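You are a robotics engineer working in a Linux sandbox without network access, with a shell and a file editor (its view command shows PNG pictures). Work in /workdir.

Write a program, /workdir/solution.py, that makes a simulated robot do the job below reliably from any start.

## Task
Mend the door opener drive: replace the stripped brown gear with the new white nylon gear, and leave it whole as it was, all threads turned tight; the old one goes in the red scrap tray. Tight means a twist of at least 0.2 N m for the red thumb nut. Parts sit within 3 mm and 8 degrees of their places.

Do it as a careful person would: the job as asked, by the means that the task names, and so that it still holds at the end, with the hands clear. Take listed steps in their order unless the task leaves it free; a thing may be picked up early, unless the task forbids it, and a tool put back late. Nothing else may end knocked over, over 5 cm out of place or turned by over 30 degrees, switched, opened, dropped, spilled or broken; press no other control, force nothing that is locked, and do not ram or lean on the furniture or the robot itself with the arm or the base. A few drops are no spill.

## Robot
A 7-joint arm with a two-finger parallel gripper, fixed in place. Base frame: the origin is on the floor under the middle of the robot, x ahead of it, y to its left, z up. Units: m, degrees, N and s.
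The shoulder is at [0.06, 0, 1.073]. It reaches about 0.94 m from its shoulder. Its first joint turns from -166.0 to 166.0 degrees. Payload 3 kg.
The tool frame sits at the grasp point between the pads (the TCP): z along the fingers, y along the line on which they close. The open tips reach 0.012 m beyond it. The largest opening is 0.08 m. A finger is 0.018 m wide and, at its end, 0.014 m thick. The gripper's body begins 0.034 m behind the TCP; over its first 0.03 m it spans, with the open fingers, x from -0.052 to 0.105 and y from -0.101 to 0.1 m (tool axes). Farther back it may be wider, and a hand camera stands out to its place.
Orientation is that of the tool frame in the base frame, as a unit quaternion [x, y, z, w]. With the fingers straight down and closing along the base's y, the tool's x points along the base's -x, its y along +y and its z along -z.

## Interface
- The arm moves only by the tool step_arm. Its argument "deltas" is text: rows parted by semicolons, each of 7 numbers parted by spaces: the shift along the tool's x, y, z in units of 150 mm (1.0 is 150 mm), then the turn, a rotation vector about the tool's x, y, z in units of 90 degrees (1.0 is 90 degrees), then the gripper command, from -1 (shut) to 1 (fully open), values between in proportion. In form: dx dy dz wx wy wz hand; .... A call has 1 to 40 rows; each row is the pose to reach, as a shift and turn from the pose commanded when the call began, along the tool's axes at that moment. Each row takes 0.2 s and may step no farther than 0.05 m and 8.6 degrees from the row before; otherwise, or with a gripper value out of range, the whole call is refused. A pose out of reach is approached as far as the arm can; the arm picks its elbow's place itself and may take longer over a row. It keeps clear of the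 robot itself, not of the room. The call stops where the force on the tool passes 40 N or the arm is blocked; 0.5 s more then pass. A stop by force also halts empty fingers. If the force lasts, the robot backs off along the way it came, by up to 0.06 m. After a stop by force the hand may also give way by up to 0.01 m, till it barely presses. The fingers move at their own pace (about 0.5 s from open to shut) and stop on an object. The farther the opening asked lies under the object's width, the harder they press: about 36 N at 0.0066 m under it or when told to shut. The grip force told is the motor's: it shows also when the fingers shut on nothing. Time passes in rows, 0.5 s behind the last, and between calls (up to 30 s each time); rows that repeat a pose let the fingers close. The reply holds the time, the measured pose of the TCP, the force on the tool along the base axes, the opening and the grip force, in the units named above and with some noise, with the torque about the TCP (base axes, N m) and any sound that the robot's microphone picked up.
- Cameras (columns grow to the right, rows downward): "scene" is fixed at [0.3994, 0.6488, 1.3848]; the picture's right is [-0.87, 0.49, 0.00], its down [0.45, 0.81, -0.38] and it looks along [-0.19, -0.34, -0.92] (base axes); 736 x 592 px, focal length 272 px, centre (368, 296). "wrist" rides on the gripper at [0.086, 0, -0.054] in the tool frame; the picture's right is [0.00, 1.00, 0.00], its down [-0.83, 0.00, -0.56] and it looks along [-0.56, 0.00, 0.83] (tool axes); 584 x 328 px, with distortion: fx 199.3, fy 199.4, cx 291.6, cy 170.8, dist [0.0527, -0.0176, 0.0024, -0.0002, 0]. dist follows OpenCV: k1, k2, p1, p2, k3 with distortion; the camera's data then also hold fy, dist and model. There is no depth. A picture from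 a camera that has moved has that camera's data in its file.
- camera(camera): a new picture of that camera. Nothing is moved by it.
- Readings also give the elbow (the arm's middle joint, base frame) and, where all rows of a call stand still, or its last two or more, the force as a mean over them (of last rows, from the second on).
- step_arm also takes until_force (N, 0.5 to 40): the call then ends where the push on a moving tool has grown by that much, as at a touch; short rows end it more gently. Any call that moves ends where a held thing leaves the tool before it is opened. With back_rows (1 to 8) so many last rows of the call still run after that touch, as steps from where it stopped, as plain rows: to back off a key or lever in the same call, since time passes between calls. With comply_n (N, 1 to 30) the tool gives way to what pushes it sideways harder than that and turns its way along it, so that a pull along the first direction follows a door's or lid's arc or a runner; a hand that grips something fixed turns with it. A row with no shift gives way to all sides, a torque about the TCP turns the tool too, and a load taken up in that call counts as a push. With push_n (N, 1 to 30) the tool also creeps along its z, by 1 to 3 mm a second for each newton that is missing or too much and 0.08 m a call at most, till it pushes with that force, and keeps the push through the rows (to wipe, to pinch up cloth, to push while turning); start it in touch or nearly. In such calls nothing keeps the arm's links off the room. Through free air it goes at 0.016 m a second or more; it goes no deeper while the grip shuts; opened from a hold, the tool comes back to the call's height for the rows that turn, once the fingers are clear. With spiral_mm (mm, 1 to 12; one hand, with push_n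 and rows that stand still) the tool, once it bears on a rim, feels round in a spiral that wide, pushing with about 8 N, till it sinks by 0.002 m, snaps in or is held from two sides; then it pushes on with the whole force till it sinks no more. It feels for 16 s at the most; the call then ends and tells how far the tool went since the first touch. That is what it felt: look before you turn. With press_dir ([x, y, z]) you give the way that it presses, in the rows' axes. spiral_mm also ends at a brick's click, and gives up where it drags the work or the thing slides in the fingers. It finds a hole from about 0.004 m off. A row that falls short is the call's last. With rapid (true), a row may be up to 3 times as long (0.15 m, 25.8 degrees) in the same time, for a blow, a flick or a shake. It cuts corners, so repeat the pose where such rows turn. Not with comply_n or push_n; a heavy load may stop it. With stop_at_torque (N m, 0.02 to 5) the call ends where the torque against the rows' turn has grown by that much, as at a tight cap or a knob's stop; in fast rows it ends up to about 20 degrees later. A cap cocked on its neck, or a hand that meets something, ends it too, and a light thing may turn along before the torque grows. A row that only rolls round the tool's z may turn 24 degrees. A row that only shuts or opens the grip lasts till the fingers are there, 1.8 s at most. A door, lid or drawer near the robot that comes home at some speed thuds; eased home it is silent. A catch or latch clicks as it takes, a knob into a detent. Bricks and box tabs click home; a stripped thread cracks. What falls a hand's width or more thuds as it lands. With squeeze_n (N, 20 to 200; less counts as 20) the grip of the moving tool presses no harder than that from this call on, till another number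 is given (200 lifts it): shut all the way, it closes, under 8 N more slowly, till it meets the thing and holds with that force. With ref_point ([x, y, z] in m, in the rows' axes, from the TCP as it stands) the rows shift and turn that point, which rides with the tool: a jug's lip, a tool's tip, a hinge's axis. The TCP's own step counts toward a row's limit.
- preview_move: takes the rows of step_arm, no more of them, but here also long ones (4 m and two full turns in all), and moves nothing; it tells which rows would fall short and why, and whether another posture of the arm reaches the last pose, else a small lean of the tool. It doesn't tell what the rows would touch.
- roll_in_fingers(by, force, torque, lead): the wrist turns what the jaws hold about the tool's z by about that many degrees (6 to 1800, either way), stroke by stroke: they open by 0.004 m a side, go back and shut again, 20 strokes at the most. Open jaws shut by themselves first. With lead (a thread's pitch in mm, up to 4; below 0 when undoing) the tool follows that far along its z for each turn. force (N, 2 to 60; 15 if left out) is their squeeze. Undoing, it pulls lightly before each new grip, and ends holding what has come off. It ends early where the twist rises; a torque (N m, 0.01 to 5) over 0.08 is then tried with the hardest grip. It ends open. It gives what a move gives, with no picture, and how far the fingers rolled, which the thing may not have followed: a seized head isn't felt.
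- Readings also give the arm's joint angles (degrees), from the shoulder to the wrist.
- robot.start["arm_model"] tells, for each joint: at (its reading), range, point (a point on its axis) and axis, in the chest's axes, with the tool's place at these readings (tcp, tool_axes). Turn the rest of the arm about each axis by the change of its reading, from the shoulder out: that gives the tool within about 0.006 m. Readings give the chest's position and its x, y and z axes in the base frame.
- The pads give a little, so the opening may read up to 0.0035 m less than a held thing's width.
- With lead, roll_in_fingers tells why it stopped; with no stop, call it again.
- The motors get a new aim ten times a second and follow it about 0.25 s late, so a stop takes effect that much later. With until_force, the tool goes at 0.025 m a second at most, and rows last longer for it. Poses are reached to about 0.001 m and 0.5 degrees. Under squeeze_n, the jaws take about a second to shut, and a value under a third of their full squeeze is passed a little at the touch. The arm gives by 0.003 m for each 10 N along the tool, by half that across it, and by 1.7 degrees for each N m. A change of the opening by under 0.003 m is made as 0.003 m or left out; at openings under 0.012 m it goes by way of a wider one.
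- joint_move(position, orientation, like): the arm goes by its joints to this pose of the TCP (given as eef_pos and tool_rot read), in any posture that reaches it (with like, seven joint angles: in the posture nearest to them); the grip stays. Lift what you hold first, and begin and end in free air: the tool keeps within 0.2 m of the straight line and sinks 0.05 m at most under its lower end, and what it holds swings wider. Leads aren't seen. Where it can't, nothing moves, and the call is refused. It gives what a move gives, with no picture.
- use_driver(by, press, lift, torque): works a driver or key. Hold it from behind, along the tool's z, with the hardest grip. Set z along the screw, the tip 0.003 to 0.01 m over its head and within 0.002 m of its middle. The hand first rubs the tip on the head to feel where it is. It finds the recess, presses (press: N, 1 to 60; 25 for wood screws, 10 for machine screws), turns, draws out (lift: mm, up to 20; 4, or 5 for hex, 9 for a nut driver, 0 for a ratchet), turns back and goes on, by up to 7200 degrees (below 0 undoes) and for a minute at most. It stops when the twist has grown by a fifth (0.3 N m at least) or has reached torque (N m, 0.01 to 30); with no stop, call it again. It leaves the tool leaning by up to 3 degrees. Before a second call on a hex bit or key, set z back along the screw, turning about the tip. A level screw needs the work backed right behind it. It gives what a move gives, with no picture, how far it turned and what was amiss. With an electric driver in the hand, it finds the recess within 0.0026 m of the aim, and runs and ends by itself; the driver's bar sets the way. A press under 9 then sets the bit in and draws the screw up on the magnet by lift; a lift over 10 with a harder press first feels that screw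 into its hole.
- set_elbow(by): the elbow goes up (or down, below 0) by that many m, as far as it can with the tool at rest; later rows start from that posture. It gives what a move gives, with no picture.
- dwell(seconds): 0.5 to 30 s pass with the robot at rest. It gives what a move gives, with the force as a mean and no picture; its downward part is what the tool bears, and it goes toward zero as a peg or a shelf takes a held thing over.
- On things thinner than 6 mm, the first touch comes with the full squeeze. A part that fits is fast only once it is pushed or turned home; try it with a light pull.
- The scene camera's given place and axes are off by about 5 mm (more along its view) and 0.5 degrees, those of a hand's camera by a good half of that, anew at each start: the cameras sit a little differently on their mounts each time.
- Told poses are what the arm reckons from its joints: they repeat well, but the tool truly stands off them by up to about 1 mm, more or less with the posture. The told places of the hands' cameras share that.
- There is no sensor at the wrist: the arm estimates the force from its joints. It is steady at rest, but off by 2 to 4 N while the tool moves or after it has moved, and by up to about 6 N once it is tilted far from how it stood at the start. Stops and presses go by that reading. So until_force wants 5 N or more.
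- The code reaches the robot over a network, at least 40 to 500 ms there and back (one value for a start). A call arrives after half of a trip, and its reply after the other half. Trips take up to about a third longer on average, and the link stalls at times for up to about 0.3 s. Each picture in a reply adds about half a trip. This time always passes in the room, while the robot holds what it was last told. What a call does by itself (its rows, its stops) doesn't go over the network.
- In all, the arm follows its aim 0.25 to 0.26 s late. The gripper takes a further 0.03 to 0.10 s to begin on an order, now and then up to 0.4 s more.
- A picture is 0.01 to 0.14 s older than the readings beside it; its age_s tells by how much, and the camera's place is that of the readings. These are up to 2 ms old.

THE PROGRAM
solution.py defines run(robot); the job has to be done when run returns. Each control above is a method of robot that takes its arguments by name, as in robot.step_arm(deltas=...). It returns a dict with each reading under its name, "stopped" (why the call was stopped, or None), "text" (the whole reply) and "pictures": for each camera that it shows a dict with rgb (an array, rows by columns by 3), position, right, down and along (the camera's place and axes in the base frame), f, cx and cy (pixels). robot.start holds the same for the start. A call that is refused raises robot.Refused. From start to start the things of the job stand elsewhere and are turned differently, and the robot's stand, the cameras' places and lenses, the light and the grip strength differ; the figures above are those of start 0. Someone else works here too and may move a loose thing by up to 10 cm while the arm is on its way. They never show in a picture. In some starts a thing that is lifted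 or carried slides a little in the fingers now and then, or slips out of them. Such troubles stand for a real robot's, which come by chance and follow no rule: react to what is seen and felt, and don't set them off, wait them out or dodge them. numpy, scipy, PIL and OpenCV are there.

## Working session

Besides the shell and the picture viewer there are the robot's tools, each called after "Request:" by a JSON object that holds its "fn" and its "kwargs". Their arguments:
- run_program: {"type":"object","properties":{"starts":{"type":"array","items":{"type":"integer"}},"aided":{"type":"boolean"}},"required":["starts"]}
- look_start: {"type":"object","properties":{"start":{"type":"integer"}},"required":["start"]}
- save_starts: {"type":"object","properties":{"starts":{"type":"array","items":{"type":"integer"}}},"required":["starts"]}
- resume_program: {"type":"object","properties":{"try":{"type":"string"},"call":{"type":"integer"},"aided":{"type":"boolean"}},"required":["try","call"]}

Start 0 reads:
t: 0.0
eef_pos: [0.1291, 0.4685, 1.0983]
tool_rot: [-0.004, 1.0, 0.003, 0.001]
ft_force: [0.1, 0.1, 0.1]
torque: [-0.01, 0.01, 0.0]
opening: 0.0801
grasp_force: 0.1
joint angles: [75.9, -14.1, 5.4, 130.2, 1.4, 63.6, 80.0]
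elbow: [0.0532, 0.004, 1.3988]
chest position: [-0.0001, 0.0, 1.0728]
chest axes: [[1.0, -0.0004, 0.0], [0.0004, 1.0, 0.0], [0.0, 0.0, 1.0]]
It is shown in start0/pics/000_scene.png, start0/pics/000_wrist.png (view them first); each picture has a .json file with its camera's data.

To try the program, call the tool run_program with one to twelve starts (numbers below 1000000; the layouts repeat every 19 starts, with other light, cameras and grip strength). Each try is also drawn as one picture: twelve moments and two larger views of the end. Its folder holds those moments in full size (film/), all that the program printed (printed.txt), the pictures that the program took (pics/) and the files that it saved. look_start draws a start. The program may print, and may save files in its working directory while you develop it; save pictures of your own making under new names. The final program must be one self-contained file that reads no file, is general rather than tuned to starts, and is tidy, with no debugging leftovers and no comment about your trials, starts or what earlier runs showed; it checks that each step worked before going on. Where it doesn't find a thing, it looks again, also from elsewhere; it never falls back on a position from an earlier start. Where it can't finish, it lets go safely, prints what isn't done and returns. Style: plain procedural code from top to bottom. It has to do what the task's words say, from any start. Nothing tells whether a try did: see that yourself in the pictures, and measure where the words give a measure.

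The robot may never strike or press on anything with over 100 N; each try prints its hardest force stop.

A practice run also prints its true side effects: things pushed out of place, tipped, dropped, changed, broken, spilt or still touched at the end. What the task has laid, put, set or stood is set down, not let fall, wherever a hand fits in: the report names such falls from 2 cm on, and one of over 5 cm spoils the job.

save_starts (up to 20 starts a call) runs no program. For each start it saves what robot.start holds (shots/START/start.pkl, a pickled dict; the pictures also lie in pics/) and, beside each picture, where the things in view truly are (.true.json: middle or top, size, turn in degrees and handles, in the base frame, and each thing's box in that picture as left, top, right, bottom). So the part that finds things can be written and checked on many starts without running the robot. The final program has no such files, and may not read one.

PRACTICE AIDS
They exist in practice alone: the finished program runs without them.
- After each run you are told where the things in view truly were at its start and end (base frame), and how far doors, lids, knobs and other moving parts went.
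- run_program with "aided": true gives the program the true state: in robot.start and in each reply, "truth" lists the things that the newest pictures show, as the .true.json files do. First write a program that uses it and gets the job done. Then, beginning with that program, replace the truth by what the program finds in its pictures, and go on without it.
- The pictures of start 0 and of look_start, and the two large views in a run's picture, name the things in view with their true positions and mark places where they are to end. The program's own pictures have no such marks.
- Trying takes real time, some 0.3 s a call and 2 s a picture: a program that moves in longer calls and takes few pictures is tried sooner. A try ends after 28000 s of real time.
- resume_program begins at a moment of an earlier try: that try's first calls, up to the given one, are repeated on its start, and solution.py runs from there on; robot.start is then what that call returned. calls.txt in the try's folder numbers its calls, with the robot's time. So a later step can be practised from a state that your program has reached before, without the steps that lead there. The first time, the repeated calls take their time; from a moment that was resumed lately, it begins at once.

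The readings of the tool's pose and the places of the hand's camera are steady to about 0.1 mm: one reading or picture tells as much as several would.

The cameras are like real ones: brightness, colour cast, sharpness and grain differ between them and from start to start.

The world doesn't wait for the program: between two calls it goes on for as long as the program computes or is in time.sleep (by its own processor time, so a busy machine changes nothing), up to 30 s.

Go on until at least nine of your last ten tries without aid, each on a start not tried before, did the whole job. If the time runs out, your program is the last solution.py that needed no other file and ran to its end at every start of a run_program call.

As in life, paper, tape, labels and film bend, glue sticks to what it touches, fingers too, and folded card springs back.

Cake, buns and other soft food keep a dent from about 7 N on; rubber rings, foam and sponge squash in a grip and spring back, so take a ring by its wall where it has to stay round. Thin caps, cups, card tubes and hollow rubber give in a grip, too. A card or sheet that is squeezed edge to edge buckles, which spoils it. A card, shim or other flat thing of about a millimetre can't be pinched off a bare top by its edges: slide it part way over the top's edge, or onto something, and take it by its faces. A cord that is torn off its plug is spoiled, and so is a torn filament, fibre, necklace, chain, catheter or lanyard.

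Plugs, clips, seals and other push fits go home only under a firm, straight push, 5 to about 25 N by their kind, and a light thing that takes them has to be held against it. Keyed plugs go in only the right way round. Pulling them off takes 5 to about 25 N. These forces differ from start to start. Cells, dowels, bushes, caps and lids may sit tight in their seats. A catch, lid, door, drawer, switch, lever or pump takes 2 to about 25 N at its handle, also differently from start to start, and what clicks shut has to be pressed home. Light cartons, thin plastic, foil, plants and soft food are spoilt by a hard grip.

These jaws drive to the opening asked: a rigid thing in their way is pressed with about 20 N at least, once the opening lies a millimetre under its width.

```bash
cd /workdir; ls -laR . | head -50; cat start0/pics/*.json; nproc; python3 -c "import cv2, scipy, numpy; print(cv2.__version__, scipy.__version__, numpy.__version__)"
```

```text
.:
total 16
drwxr-xr-x  4 agent agent 4096 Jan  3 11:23 .
drwxr-xr-x 22 root  root  4096 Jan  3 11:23 ..
drwxr-xr-x  2 agent agent 4096 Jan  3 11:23 pics
drwxr-xr-x  3 agent agent 4096 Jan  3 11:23 start0

./pics:
total 8
drwxr-xr-x 2 agent agent 4096 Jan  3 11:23 .
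drwxr-xr-x 4 agent agent 4096 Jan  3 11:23 ..

./start0:
total 12
drwxr-xr-x 3 agent agent 4096 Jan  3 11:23 .
drwxr-xr-x 4 agent agent 4096 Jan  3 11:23 ..
drwxr-xr-x 2 agent agent 4096 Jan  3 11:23 pics

./start0/pics:
total 840
drwxr-xr-x 2 agent agent   4096 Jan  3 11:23 .
drwxr-xr-x 3 agent agent   4096 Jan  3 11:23 ..
-rw-r--r-- 1 agent agent    198 Jan  1  1970 000_scene.json
-rw-r--r-- 1 agent agent 572872 Jan  1  1970 000_scene.png
-rw-r--r-- 1 agent agent    273 Jan  1  1970 000_wrist.json
-rw-r--r-- 1 agent agent 266281 Jan  1  1970 000_wrist.png
{"position": [0.3994, 0.6488, 1.3848], "right": [-0.8725, 0.4886, 0.0], "down": [0.4511, 0.8055, -0.3843], "along": [-0.1878, -0.3353, -0.9232], "f": 272.3, "cx": 368.0, "cy": 296.0, "age_s": 0.084}{"position": [0.0425, 0.467, 1.1518], "right": [-0.0092, 1.0, 0.0053], "down": [0.8265, 0.0046, 0.5629], "along": [0.5628, 0.0095, -0.8265], "f": 199.3, "cx": 291.6, "cy": 170.8, "fy": 199.4, "dist": [0.0527, -0.0176, 0.0024, -0.0002, 0], "model": "radial", "age_s": 0.086}2
4.12.0 1.16.1 2.3.5
```

View /workdir/start0/pics/000_scene.png

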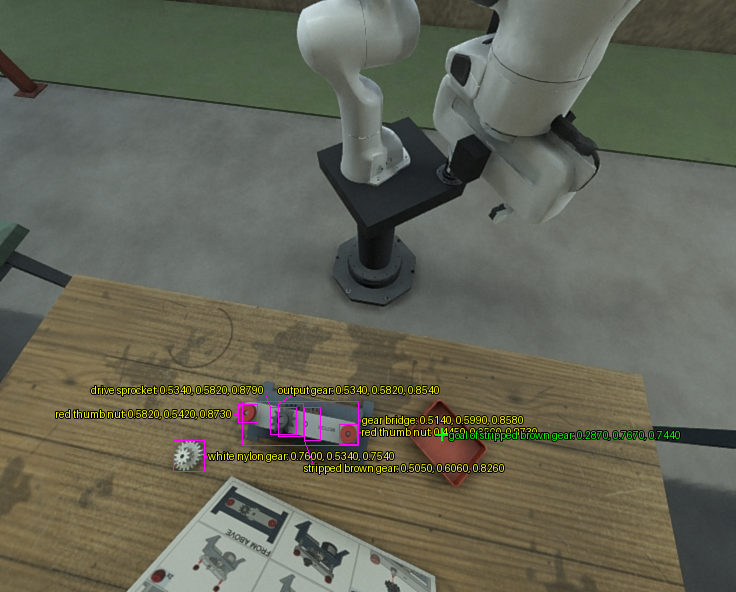

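View /workdir/start0/pics/000_wrist.png

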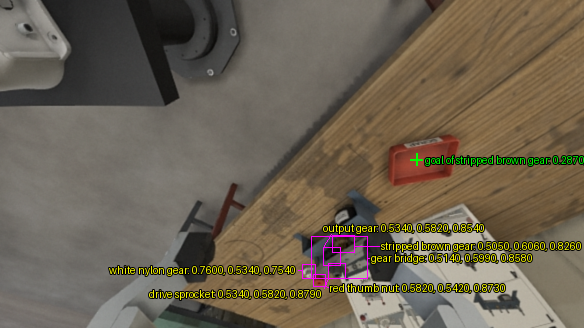

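Request:
{"fn": "save_starts", "kwargs": {"starts": [0,1,2,3,4,5,6,7,8,9,10,11,12,13,14,15,16,17,18]}}

```text
shots/0: start.pkl, pics/000_scene.true.json, pics/000_wrist.true.json
shots/1: start.pkl, pics/000_scene.true.json, pics/000_wrist.true.json
shots/2: start.pkl, pics/000_scene.true.json, pics/000_wrist.true.json
shots/3: start.pkl, pics/000_scene.true.json, pics/000_wrist.true.json
shots/4: start.pkl, pics/000_scene.true.json, pics/000_wrist.true.json
shots/5: start.pkl, pics/000_scene.true.json, pics/000_wrist.true.json
shots/6: start.pkl, pics/000_scene.true.json, pics/000_wrist.true.json
shots/7: start.pkl, pics/000_scene.true.json, pics/000_wrist.true.json
shots/8: start.pkl, pics/000_scene.true.json, pics/000_wrist.true.json
shots/9: start.pkl, pics/000_scene.true.json, pics/000_wrist.true.json
shots/10: start.pkl, pics/000_scene.true.json, pics/000_wrist.true.json
shots/11: start.pkl, pics/000_scene.true.json, pics/000_wrist.true.json
shots/12: start.pkl, pics/000_scene.true.json, pics/000_wrist.true.json
shots/13: start.pkl, pics/000_scene.true.json, pics/000_wrist.true.json
shots/14: start.pkl, pics/000_scene.true.json, pics/000_wrist.true.json
shots/15: start.pkl, pics/000_scene.true.json, pics/000_wrist.true.json
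shots/16: start.pkl, pics/000_scene.true.json, pics/000_wrist.true.json
shots/17: start.pkl, pics/000_scene.true.json, pics/000_wrist.true.json
shots/18: start.pkl, pics/000_scene.true.json, pics/000_wrist.true.json
```

```bash
cd /workdir; ls -R shots/0; cat shots/0/pics/000_scene.true.json; echo; cat shots/0/pics/000_wrist.true.json; echo; python3 -c "
import pickle
d=pickle.load(open('shots/0/start.pkl','rb'))
for k,v in d.items():
    if k=='pictures':
        for c,p in v.items():
            print(c,{a:(b if a!='rgb' else b.shape) for a,b in p.items()})
    else: print(k,v)
"
```

```text
shots/0:
pics
start.pkl

shots/0/pics:
000_scene.json
000_scene.png
000_scene.true.json
000_wrist.json
000_wrist.png
000_wrist.true.json
{"time_s": 0.0, "things": [{"name": "white nylon gear", "centre": [0.76, 0.534, 0.754], "size": [0.054, 0.054, 0.028], "yaw": -2.0, "tilt": 0, "foot_top_z": [0.74, 0.768], "box": [173, 440, 204, 471]}, {"name": "output gear", "centre": [0.534, 0.582, 0.854], "size": [0.054, 0.054, 0.054], "yaw": -40.0, "tilt": 0, "foot_top_z": [0.827, 0.881], "box": [278, 403, 303, 436]}, {"name": "gear bridge", "centre": [0.514, 0.599, 0.858], "size": [0.208, 0.036, 0.012], "yaw": -40.0, "tilt": 0, "foot_top_z": [0.852, 0.864], "box": [242, 401, 358, 445]}, {"name": "red thumb nut", "centre": [0.445, 0.656, 0.873], "size": [0.028, 0.028, 0.018], "yaw": -40.0, "tilt": 0, "foot_top_z": [0.864, 0.882], "box": [339, 424, 357, 444]}, {"name": "red thumb nut", "centre": [0.582, 0.542, 0.873], "size": [0.028, 0.028, 0.018], "yaw": -40.0, "tilt": 0, "foot_top_z": [0.864, 0.882], "box": [238, 404, 257, 422]}, {"name": "drive sprocket", "centre": [0.534, 0.582, 0.879], "size": [0.043, 0.043, 0.018], "yaw": -40.0, "tilt": 0, "foot_top_z": [0.87, 0.888], "box": [270, 407,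 296, 434]}, {"name": "stripped brown gear", "centre": [0.505, 0.606, 0.826], "size": [0.054, 0.054, 0.028], "yaw": -40.0, "tilt": 0, "foot_top_z": [0.812, 0.84], "box": [304, 407, 320, 440]}, {"name": "scrap tray", "top": [0.287, 0.767, 0.744], "size": [0.124, 0.094], "yaw": -76.0}]}
{"time_s": 0.0, "things": [{"name": "white nylon gear", "centre": [0.76, 0.534, 0.754], "size": [0.054, 0.054, 0.028], "yaw": -2.0, "tilt": 0, "foot_top_z": [0.74, 0.768], "box": [302, 264, 315, 278]}, {"name": "output gear", "centre": [0.534, 0.582, 0.854], "size": [0.054, 0.054, 0.054], "yaw": -40.0, "tilt": 0, "foot_top_z": [0.827, 0.881], "box": [323, 247, 340, 265]}, {"name": "gear bridge", "centre": [0.514, 0.599, 0.858], "size": [0.208, 0.036, 0.012], "yaw": -40.0, "tilt": 0, "foot_top_z": [0.852, 0.864], "box": [311, 236, 367, 278]}, {"name": "red thumb nut", "centre": [0.445, 0.656, 0.873], "size": [0.028, 0.028, 0.018], "yaw": -40.0, "tilt": 0, "foot_top_z": [0.864, 0.882]}, {"name": "red thumb nut", "centre": [0.582, 0.542, 0.873], "size": [0.028, 0.028, 0.018], "yaw": -40.0, "tilt": 0, "foot_top_z": [0.864, 0.882], "box": [313, 274, 325, 286]}, {"name": "drive sprocket", "centre": [0.534, 0.582, 0.879], "size": [0.043, 0.043, 0.018], "yaw": -40.0, "tilt": 0, "foot_top_z": [0.87, 0.888], "box": [328, 263, 345, 278]}, {"name": "stripped brown gear", "centre": [0.505, 0.606, 0.826], "size": [0.054, 0.054, 0.028], "yaw": -40.0, "tilt": 0, "foot_top_z": [0.812, 0.84], "box": [332, 235, 354, 252]}, {"name": "scrap tray", "top": [0.287, 0.767, 0.744], "size": [0.124, 0.094], "yaw": -76.0}]}
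stopped None
text t: 0.0
eef_pos: [0.1291, 0.4685, 1.0983]
tool_rot: [-0.004, 1.0, 0.003, 0.001]
ft_force: [0.1, 0.1, 0.1]
torque: [-0.01, 0.01, 0.0]
opening: 0.0801
grasp_force: 0.1
joint angles: [75.9, -14.1, 5.4, 130.2, 1.4, 63.6, 80.0]
elbow: [0.0532, 0.004, 1.3988]
chest position: [-0.0001, 0.0, 1.0728]
chest axes: [[1.0, -0.0004, 0.0], [0.0004, 1.0, 0.0], [0.0, 0.0, 1.0]]
t 0.0
eef_pos [0.1291, 0.4685, 1.0983]
tool_rot [-0.004, 1.0, 0.003, 0.001]
ft_force [0.1, 0.1, 0.1]
torque [-0.01, 0.01, 0.0]
opening 0.0801
grasp_force 0.1
joint angles [75.9, -14.1, 5.4, 130.2, 1.4, 63.6, 80.0]
elbow [0.0532, 0.004, 1.3988]
chest position [-0.0001, 0.0, 1.0728]
chest axes [[1.0, -0.0004, 0.0], [0.0004, 1.0, 0.0], [0.0, 0.0, 1.0]]
scene {'position': array([0.3994, 0.6488, 1.3848]), 'right': array([-0.8725,  0.4886,  0.    ]), 'down': array([ 0.4511,  0.8055, -0.3843]), 'along': array([-0.1878, -0.3353, -0.9232]), 'f': 272.3, 'cx': 368.0, 'cy': 296.0, 'age_s': 0.084, 'rgb': (592, 736, 3)}
wrist {'position': array([0.0425, 0.467 , 1.1518]), 'right': array([-0.0092,  1.    ,  0.0053]), 'down': array([0.8265, 0.0046, 0.5629]), 'along': array([ 0.5628,  0.0095, -0.8265]), 'f': 199.3, 'cx': 291.6, 'cy': 170.8, 'fy': 199.4, 'dist': array([ 0.0527, -0.0176,  0.0024, -0.0002,  0.    ]), 'model': 'radial', 'age_s': 0.086, 'rgb': (328, 584, 3)}
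arm_model {'at': [75.91, -14.13, 5.37, 130.19, 1.43, 63.57, 79.99], 'range': [[-164.0, 164.0], [-99.0, 99.0], [-164.0, 164.0], [6.0, 174.0], [-164.0, 164.0], [-33.0, 179.0], [-209.0, 119.0]], 'point': [[0.06, 0.0, 0.0], [0.06, 0.0, 0.0], [0.0412, -0.0748, 0.3064], [0.0531, 0.0043, 0.3265], [0.1141, 0.3805, 0.2316], [0.1141, 0.3805, 0.2316], [0.1288, 0.4679, 0.1251]], 'axis': [[0.0, 0.0, 1.0], [-0.9699, 0.2434, 0.0], [-0.0594, -0.2368, 0.9697], [-0.9878, 0.1543, -0.0229], [0.1485, 0.8856, -0.44], [-0.9863, 0.1652, -0.0004], [0.0013, 0.0055, -1.0]], 'slides': [False, False, False, False, False, False, False], 'tcp': [0.1289, 0.4684, 0.0251], 'tool_axes': [[-1.0, -0.0088, -0.0014], [-0.0088, 0.9999, 0.0055], [0.0013, 0.0055, -1.0]]}
```

```bash
cd /workdir; python3 -c "
import pickle,json,numpy as np
for s in range(19):
    d=pickle.load(open(f'shots/{s}/start.pkl','rb'))
    t=json.load(open(f'shots/{s}/pics/000_scene.true.json'))
    print(s,d['eef_pos'],d['tool_rot'],d['joint angles'],d['chest position'],d['pictures']['scene']['position'],d['pictures']['scene']['along'],d['pictures']['scene']['f'],d['pictures']['scene']['rgb'].shape, d['pictures']['wrist']['rgb'].shape,d['pictures']['wrist']['f'])
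    for x in t['things']:
        print('    ',x['name'],x.get('centre',x.get('top')),x['size'],x['yaw'],x.get('foot_top_z'))
"
python3 -c "
import cv2,numpy as np
ims=[cv2.imread(f'/workdir/shots/{s}/pics/000_scene.png') for s in range(19)]
print([i.shape for i in ims])
ims=[cv2.resize(i,(736,592)) for i in ims]
ims.append(np.zeros_like(ims[0]))
for k in range(0,20,4):
    cv2.imwrite(f'/workdir/pics/m{k//4}.png',np.vstack([np.hstack(ims[k:k+2]),np.hstack(ims[k+2:k+4])]))
"
```

```text
0 [0.1291, 0.4685, 1.0983] [-0.004, 1.0, 0.003, 0.001] [75.9, -14.1, 5.4, 130.2, 1.4, 63.6, 80.0] [-0.0001, 0.0, 1.0728] [0.3994 0.6488 1.3848] [-0.1878 -0.3353 -0.9232] 272.3 (592, 736, 3) (328, 584, 3) 199.3
     white nylon gear [0.76, 0.534, 0.754] [0.054, 0.054, 0.028] -2.0 [0.74, 0.768]
     output gear [0.534, 0.582, 0.854] [0.054, 0.054, 0.054] -40.0 [0.827, 0.881]
     gear bridge [0.514, 0.599, 0.858] [0.208, 0.036, 0.012] -40.0 [0.852, 0.864]
     red thumb nut [0.445, 0.656, 0.873] [0.028, 0.028, 0.018] -40.0 [0.864, 0.882]
     red thumb nut [0.582, 0.542, 0.873] [0.028, 0.028, 0.018] -40.0 [0.864, 0.882]
     drive sprocket [0.534, 0.582, 0.879] [0.043, 0.043, 0.018] -40.0 [0.87, 0.888]
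     stripped brown gear [0.505, 0.606, 0.826] [0.054, 0.054, 0.028] -40.0 [0.812, 0.84]
     scrap tray [0.287, 0.767, 0.744] [0.124, 0.094] -76.0 None
1 [0.2893, 0.2382, 1.1625] [0.0, 1.0, 0.0, 0.001] [0.7, -51.9, 32.4, 141.7, 25.0, 85.8, 20.1] [0.0001, 0.0, 1.0732] [0.4017 0.499  1.5451] [ 0.4646 -0.2886 -0.8372] 283.4 (592, 736, 3) (328, 584, 3) 199.3
     white nylon gear [0.787, 0.256, 0.754] [0.054, 0.054, 0.028] -5.0 [0.74, 0.768]
     output gear [0.599, 0.374, 0.854] [0.054, 0.054, 0.054] -44.0 [0.827, 0.881]
     gear bridge [0.58, 0.392, 0.858] [0.208, 0.036, 0.012] -44.0 [0.852, 0.864]
     red thumb nut [0.515, 0.453, 0.873] [0.028, 0.028, 0.018] -44.0 [0.864, 0.882]
     red thumb nut [0.644, 0.33, 0.873] [0.028, 0.028, 0.018] -44.0 [0.864, 0.882]
     drive sprocket [0.599, 0.374, 0.879] [0.043, 0.043, 0.018] -44.0 [0.87, 0.888]
     stripped brown gear [0.571, 0.4, 0.826] [0.054, 0.054, 0.028] -44.0 [0.812, 0.84]
     scrap tray [0.444, 0.55, 0.744] [0.124, 0.094] -45.0 None
2 [0.2118, 0.4288, 1.1498] [0.0, 1.0, 0.0, 0.0] [68.7, -18.8, 1.6, 127.1, 0.6, 71.7, 70.0] [0.0001, -0.0001, 1.073] [0.3991 0.6481 1.3852] [-0.2433 -0.5399 -0.8058] 339.3 (592, 736, 3) (328, 584, 3) 199.3
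     white nylon gear [0.61, 0.45, 0.754] [0.054, 0.054, 0.028] -168.0 [0.74, 0.768]
     output gear [0.438, 0.538, 0.854] [0.054, 0.054, 0.054] -38.0 [0.827, 0.881]
     gear bridge [0.417, 0.554, 0.858] [0.208, 0.036, 0.012] -38.0 [0.852, 0.864]
     red thumb nut [0.347, 0.608, 0.873] [0.028, 0.028, 0.018] -38.0 [0.864, 0.882]
     red thumb nut [0.488, 0.499, 0.873] [0.028, 0.028, 0.018] -38.0 [0.864, 0.882]
     drive sprocket [0.438, 0.538, 0.879] [0.043, 0.043, 0.018] -38.0 [0.87, 0.888]
     stripped brown gear [0.408, 0.561, 0.826] [0.054, 0.054, 0.028] -38.0 [0.812, 0.84]
     scrap tray [0.19, 0.629, 0.744] [0.124, 0.094] -35.0 None
[(592, 736, 3), (592, 736, 3), (592, 736, 3), (592, 736, 3), (592, 736, 3), (592, 736, 3), (592, 736, 3), (592, 736, 3), (592, 736, 3), (592, 736, 3), (592, 736, 3), (592, 736, 3), (592, 736, 3), (592, 736, 3), (592, 736, 3), (592, 736, 3), (592, 736, 3), (592, 736, 3), (592, 736, 3)]Traceback (most recent call last):
  File "<string>", line 8, in <module>
    print('    ',x['name'],x.get('centre',x.get('top')),x['size'],x['yaw'],x.get('foot_top_z'))
                                                        ~^^^^^^^^
KeyError: 'size'
```

```bash
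cd /workdir; python3 -c "
import pickle,json,numpy as np
for s in range(19):
    d=pickle.load(open(f'shots/{s}/start.pkl','rb'))
    t=json.load(open(f'shots/{s}/pics/000_scene.true.json'))
    print(s,d['eef_pos'],d['joint angles'],d['pictures']['scene']['position'],d['pictures']['scene']['along'],d['pictures']['scene']['f'])
    for x in t['things']:
        if x['name'] in ('red thumb nut','output gear'): continue
        if 'size' not in x: print('     ',x); continue
        print('    ',x['name'],x.get('centre',x.get('top')),x['size'] if x['name'] in('scrap tray','gear bridge') else '',x['yaw'],end=';')
    print()
"
```

```text
0 [0.1291, 0.4685, 1.0983] [75.9, -14.1, 5.4, 130.2, 1.4, 63.6, 80.0] [0.3994 0.6488 1.3848] [-0.1878 -0.3353 -0.9232] 272.3
     white nylon gear [0.76, 0.534, 0.754]  -2.0;     gear bridge [0.514, 0.599, 0.858] [0.208, 0.036, 0.012] -40.0;     drive sprocket [0.534, 0.582, 0.879]  -40.0;     stripped brown gear [0.505, 0.606, 0.826]  -40.0;     scrap tray [0.287, 0.767, 0.744] [0.124, 0.094] -76.0;
1 [0.2893, 0.2382, 1.1625] [0.7, -51.9, 32.4, 141.7, 25.0, 85.8, 20.1] [0.4017 0.499  1.5451] [ 0.4646 -0.2886 -0.8372] 283.4
     white nylon gear [0.787, 0.256, 0.754]  -5.0;     gear bridge [0.58, 0.392, 0.858] [0.208, 0.036, 0.012] -44.0;     drive sprocket [0.599, 0.374, 0.879]  -44.0;     stripped brown gear [0.571, 0.4, 0.826]  -44.0;     scrap tray [0.444, 0.55, 0.744] [0.124, 0.094] -45.0;
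2 [0.2118, 0.4288, 1.1498] [68.7, -18.8, 1.6, 127.1, 0.6, 71.7, 70.0] [0.3991 0.6481 1.3852] [-0.2433 -0.5399 -0.8058] 339.3
     white nylon gear [0.61, 0.45, 0.754]  -168.0;     gear bridge [0.417, 0.554, 0.858] [0.208, 0.036, 0.012] -38.0;     drive sprocket [0.438, 0.538, 0.879]  -38.0;     stripped brown gear [0.408, 0.561, 0.826]  -38.0;     scrap tray [0.19, 0.629, 0.744] [0.124, 0.094] -35.0;      {'name': 'motor pinion', 'centre': [0.378, 0.584, 0.819], 'moves': 'turns', 'axis': [0.0, 0.0, 1.0], 'pivot': [0.378, 0.584, 0.81], 'now': 0.0, 'shut_open': [0.0, 360.0]}
     door opener drive [0.417, 0.554, 0.809]  -38.0;     red scrap tray [0.19, 0.629, 0.755]  -35.0;
3 [0.0701, 0.4037, 1.1444] [69.1, -29.4, 16.4, 135.8, 8.5, 72.6, 81.1] [ 0.4002 -0.6474  1.5458] [ 0.0345  0.7503 -0.6602] 302.6
     white nylon gear [0.762, 0.305, 0.754]  -123.0;     gear bridge [0.581, 0.551, 0.858] [0.208, 0.036, 0.012] -38.0;     drive sprocket [0.602, 0.534, 0.879]  -38.0;     stripped brown gear [0.572, 0.558, 0.826]  -38.0;     scrap tray [0.404, 0.729, 0.744] [0.124, 0.094] -19.0;
4 [0.2944, 0.4759, 1.1044] [61.7, -4.3, 2.0, 118.6, 0.1, 65.7, 63.7] [ 0.2219 -0.4978  1.546 ] [ 0.5289  0.6155 -0.5843] 361.6
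     white nylon gear [0.558, 0.069, 0.754]  -125.0;     gear bridge [0.601, 0.3, 0.858] [0.208, 0.036, 0.012] -57.0;     drive sprocket [0.616, 0.278, 0.879]  -57.0;     stripped brown gear [0.595, 0.31, 0.826]  -57.0;     scrap tray [0.381, 0.503, 0.744] [0.124, 0.094] -95.0;     red scrap tray [0.381, 0.503, 0.755]  -95.0;      {'name': 'motor pinion', 'centre': [0.574, 0.342, 0.819], 'moves': 'turns', 'axis': [0.0, 0.0, 1.0], 'pivot': [0.574, 0.342, 0.81], 'now': 0.0, 'shut_open': [0.0, 360.0], 'box': [270, 320, 280, 329]}

5 [0.4092, 0.1031, 1.0894] [16.0, -33.8, 0.4, 148.4, 0.2, 65.4, 16.2] [0.4006 0.6485 1.545 ] [ 0.1961 -0.4247 -0.8838] 333.5
     white nylon gear [0.73, 0.398, 0.754]  -47.0;     gear bridge [0.528, 0.481, 0.858] [0.208, 0.036, 0.012] -47.0;     drive sprocket [0.546, 0.461, 0.879]  -47.0;     stripped brown gear [0.52, 0.489, 0.826]  -47.0;     scrap tray [0.396, 0.672, 0.744] [0.124, 0.094] -78.0;
6 [0.263, 0.4078, 1.1373] [79.3, -19.0, -14.1, 128.5, -4.9, 70.0, 67.6] [ 0.2219 -0.4971  1.3871] [ 0.5345  0.7968 -0.2819] 358.7
     white nylon gear [0.709, 0.339, 0.754]  28.0;     gear bridge [0.584, 0.481, 0.858] [0.208, 0.036, 0.012] -52.0;     drive sprocket [0.6, 0.46, 0.879]  -52.0;     stripped brown gear [0.576, 0.491, 0.826]  -52.0;     scrap tray [0.397, 0.655, 0.744] [0.124, 0.094] -36.0;      {'name': 'motor pinion', 'centre': [0.553, 0.521, 0.819], 'moves': 'turns', 'axis': [0.0, 0.0, 1.0], 'pivot': [0.553, 0.521, 0.81], 'now': 0.0, 'shut_open': [0.0, 360.0], 'box': [274, 371, 283, 380]}

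7 [0.3254, 0.3596, 1.1309] [52.5, -19.7, 1.0, 130.6, 0.3, 69.2, 53.4] [0.4004 0.6478 1.5453] [ 0.0958 -0.6226 -0.7767] 333.8
     white nylon gear [0.603, -0.203, 0.754]  -90.0;     gear bridge [0.617, 0.095, 0.858] [0.208, 0.036, 0.012] -76.0;     drive sprocket [0.623, 0.069, 0.879]  -76.0;     stripped brown gear [0.614, 0.107, 0.826]  -76.0;     scrap tray [0.53, 0.399, 0.744] [0.124, 0.094] -43.0;     red scrap tray [0.53, 0.399, 0.755]  -43.0;
8 [0.3732, 0.3103, 1.1005] [44.6, -19.8, 0.1, 135.3, 0.0, 64.4, 44.7] [ 0.0518 -0.4977  1.5461] [ 0.5003  0.658  -0.5628] 308.4
     white nylon gear [0.625, 0.223, 0.754]  63.0;     gear bridge [0.644, 0.432, 0.858] [0.208, 0.036, 0.012] -53.0;     drive sprocket [0.66, 0.411, 0.879]  -53.0;     stripped brown gear [0.637, 0.442, 0.826]  -53.0;     scrap tray [0.48, 0.656, 0.744] [0.124, 0.094] -57.0;      {'name': 'motor pinion', 'centre': [0.614, 0.472, 0.819], 'moves': 'turns', 'axis': [0.0, 0.0, 1.0], 'pivot': [0.614, 0.472, 0.81], 'now': 0.0, 'shut_open': [0.0, 360.0]}
     door opener drive [0.644, 0.432, 0.809]  -53.0;
9 [0.071, 0.4588, 1.1428] [63.6, -19.5, 22.3, 127.1, 7.6, 71.2, 82.3] [ 0.3992 -0.4967  1.5469] [-0.2246  0.9146 -0.3362] 326.5
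     white nylon gear [0.588, 0.451, 0.754]  124.0;     gear bridge [0.373, 0.508, 0.858] [0.208, 0.036, 0.012] -32.0;     drive sprocket [0.395, 0.494, 0.879]  -32.0;     stripped brown gear [0.362, 0.514, 0.826]  -32.0;     scrap tray [0.134, 0.676, 0.744] [0.124, 0.094] -55.0;      {'name': 'motor pinion', 'centre': [0.33, 0.534, 0.819], 'moves': 'turns', 'axis': [0.0, 0.0, 1.0], 'pivot': [0.33, 0.534, 0.81], 'now': 0.0, 'shut_open': [0.0, 360.0], 'box': [410, 387, 418, 394]}

10 [0.4397, 0.2054, 1.079] [26.8, -20.4, 1.5, 139.1, 0.7, 61.2, 28.0] [ 0.2198 -0.4966  1.3869] [-0.0819  0.9388 -0.3345] 368.6
     white nylon gear [0.698, 0.317, 0.754]  -163.0;     gear bridge [0.576, 0.475, 0.858] [0.208, 0.036, 0.012] -41.0;     drive sprocket [0.595, 0.458, 0.879]  -41.0;     stripped brown gear [0.567, 0.483, 0.826]  -41.0;     scrap tray [0.322, 0.613, 0.744] [0.124, 0.094] -54.0;      {'name': 'motor pinion', 'centre': [0.538, 0.508, 0.819], 'moves': 'turns', 'axis': [0.0, 0.0, 1.0], 'pivot': [0.538, 0.508, 0.81], 'now': 0.0, 'shut_open': [0.0, 360.0], 'box': [499, 363, 510, 372]}
     door opener drive [0.576, 0.475, 0.809]  -41.0;
11 [0.4588, 0.2456, 1.1423] [30.1, -16.2, 1.4, 125.7, 0.4, 70.5, 31.3] [ 0.2207 -0.4973  1.3859] [ 0.2103  0.7695 -0.6031] 344.2
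     white nylon gear [0.641, 0.442, 0.754]  159.0;     gear bridge [0.447, 0.555, 0.858] [0.208, 0.036, 0.012] -39.0;     drive sprocket [0.467, 0.538, 0.879]  -39.0;     stripped brown gear [0.437, 0.562, 0.826]  -39.0;     scrap tray [0.226, 0.689, 0.744] [0.124, 0.094] -28.0;
12 [0.4276, 0.1089, 1.0895] [14.9, -30.0, 1.4, 145.6, 0.8, 64.4, 15.8] [ 0.2219 -0.4971  1.3874] [ 0.5448  0.8158 -0.1942] 379.5
     white nylon gear [0.791, 0.202, 0.754]  -112.0;     gear bridge [0.669, 0.366, 0.858] [0.208, 0.036, 0.012] -52.0;     drive sprocket [0.685, 0.345, 0.879]  -52.0;     stripped brown gear [0.662, 0.375, 0.826]  -52.0;     scrap tray [0.572, 0.588, 0.744] [0.124, 0.094] -86.0;
13 [0.4539, 0.2316, 1.1046] [29.4, -17.1, 1.0, 132.1, 0.3, 64.9, 30.2] [ 0.0527 -0.4978  1.5472] [ 0.7546  0.6024 -0.2602] 339.7
     white nylon gear [0.906, 0.138, 0.754]  -31.0;     gear bridge [0.652, 0.313, 0.858] [0.208, 0.036, 0.012] -56.0;     drive sprocket [0.667, 0.291, 0.879]  -56.0;     stripped brown gear [0.645, 0.323, 0.826]  -56.0;     scrap tray [0.515, 0.551, 0.744] [0.124, 0.094] -54.0;      {'name': 'motor pinion', 'centre': [0.624, 0.354, 0.819], 'moves': 'turns', 'axis': [0.0, 0.0, 1.0], 'pivot': [0.624, 0.354, 0.81], 'now': 0.0, 'shut_open': [0.0, 360.0], 'box': [273, 429, 282, 438]}
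     door opener drive [0.652, 0.313, 0.809]  -56.0;
14 [0.2718, 0.4894, 1.1487] [65.7, -5.1, 0.9, 112.9, 0.0, 72.1, 66.5] [0.3991 0.6484 1.3851] [-0.2452 -0.4612 -0.8527] 304.0
     white nylon gear [0.562, 0.217, 0.754]  -42.0;     gear bridge [0.46, 0.45, 0.858] [0.208, 0.036, 0.012] -45.0;     drive sprocket [0.479, 0.431, 0.879]  -45.0;     stripped brown gear [0.452, 0.458, 0.826]  -45.0;     scrap tray [0.207, 0.552, 0.744] [0.124, 0.094] -36.0;      {'name': 'motor pinion', 'centre': [0.425, 0.485, 0.819], 'moves': 'turns', 'axis': [0.0, 0.0, 1.0], 'pivot': [0.425, 0.485, 0.81], 'now': 0.0, 'shut_open': [0.0, 360.0]}
     door opener drive [0.46, 0.45, 0.809]  -45.0;     red scrap tray [0.207, 0.552, 0.755]  -36.0;
15 [0.2033, 0.3168, 1.0581] [65.0, -35.5, 0.7, 154.3, 0.5, 61.1, 65.3] [0.3999 0.4997 1.5446] [-0.0363 -0.1071 -0.9936] 368.0
     white nylon gear [0.667, 0.42, 0.754]  5.0;     gear bridge [0.452, 0.534, 0.858] [0.208, 0.036, 0.012] -33.0;     drive sprocket [0.474, 0.52, 0.879]  -33.0;     stripped brown gear [0.441, 0.54, 0.826]  -33.0;     scrap tray [0.26, 0.675, 0.744] [0.124, 0.094] -21.0;      {'name': 'motor pinion', 'centre': [0.41, 0.561, 0.819], 'moves': 'turns', 'axis': [0.0, 0.0, 1.0], 'pivot': [0.41, 0.561, 0.81], 'now': 0.0, 'shut_open': [0.0, 360.0]}
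     door opener drive [0.452, 0.534, 0.809]  -33.0;
16 [0.3992, 0.0941, 1.0707] [15.1, -35.3, 0.4, 152.3, 0.2, 63.0, 15.3] [0.4009 0.6484 1.545 ] [ 0.2346 -0.4505 -0.8614] 378.7
     white nylon gear [0.883, 0.266, 0.754]  113.0;     gear bridge [0.638, 0.356, 0.858] [0.208, 0.036, 0.012] -59.0;     drive sprocket [0.651, 0.334, 0.879]  -59.0;     stripped brown gear [0.631, 0.366, 0.826]  -59.0;     scrap tray [0.461, 0.533, 0.744] [0.124, 0.094] -81.0;      {'name': 'motor pinion', 'centre': [0.612, 0.399, 0.819], 'moves': 'turns', 'axis': [0.0, 0.0, 1.0], 'pivot': [0.612, 0.399, 0.81], 'now': 0.0, 'shut_open': [0.0, 360.0]}

17 [0.3572, 0.4277, 1.1161] [54.7, -6.3, 0.4, 119.2, 0.1, 67.1, 55.1] [ 0.222  -0.6472  1.5474] [ 0.5765  0.7922 -0.2004] 319.1
     white nylon gear [0.731, 0.337, 0.754]  149.0;     gear bridge [0.528, 0.569, 0.858] [0.208, 0.036, 0.012] -35.0;     drive sprocket [0.55, 0.554, 0.879]  -35.0;     stripped brown gear [0.519, 0.576, 0.826]  -35.0;     scrap tray [0.298, 0.783, 0.744] [0.124, 0.094] -39.0;      {'name': 'motor pinion', 'centre': [0.487, 0.598, 0.819], 'moves': 'turns', 'axis': [0.0, 0.0, 1.0], 'pivot': [0.487, 0.598, 0.81], 'now': 0.0, 'shut_open': [0.0, 360.0], 'box': [236, 408, 244, 415]}
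     door opener drive [0.528, 0.569, 0.809]  -35.0;
18 [0.0787, 0.4406, 1.1368] [65.5, -22.3, 19.4, 130.8, 7.6, 70.6, 81.0] [0.2197 0.6493 1.5446] [-0.0809 -0.1802 -0.9803] 294.3
     white nylon gear [0.565, 0.283, 0.754]  121.0;     gear bridge [0.577, 0.498, 0.858] [0.208, 0.036, 0.012] -47.0;     drive sprocket [0.595, 0.479, 0.879]  -47.0;     stripped brown gear [0.569, 0.507, 0.826]  -47.0;     scrap tray [0.492, 0.743, 0.744] [0.124, 0.094] -40.0;
```

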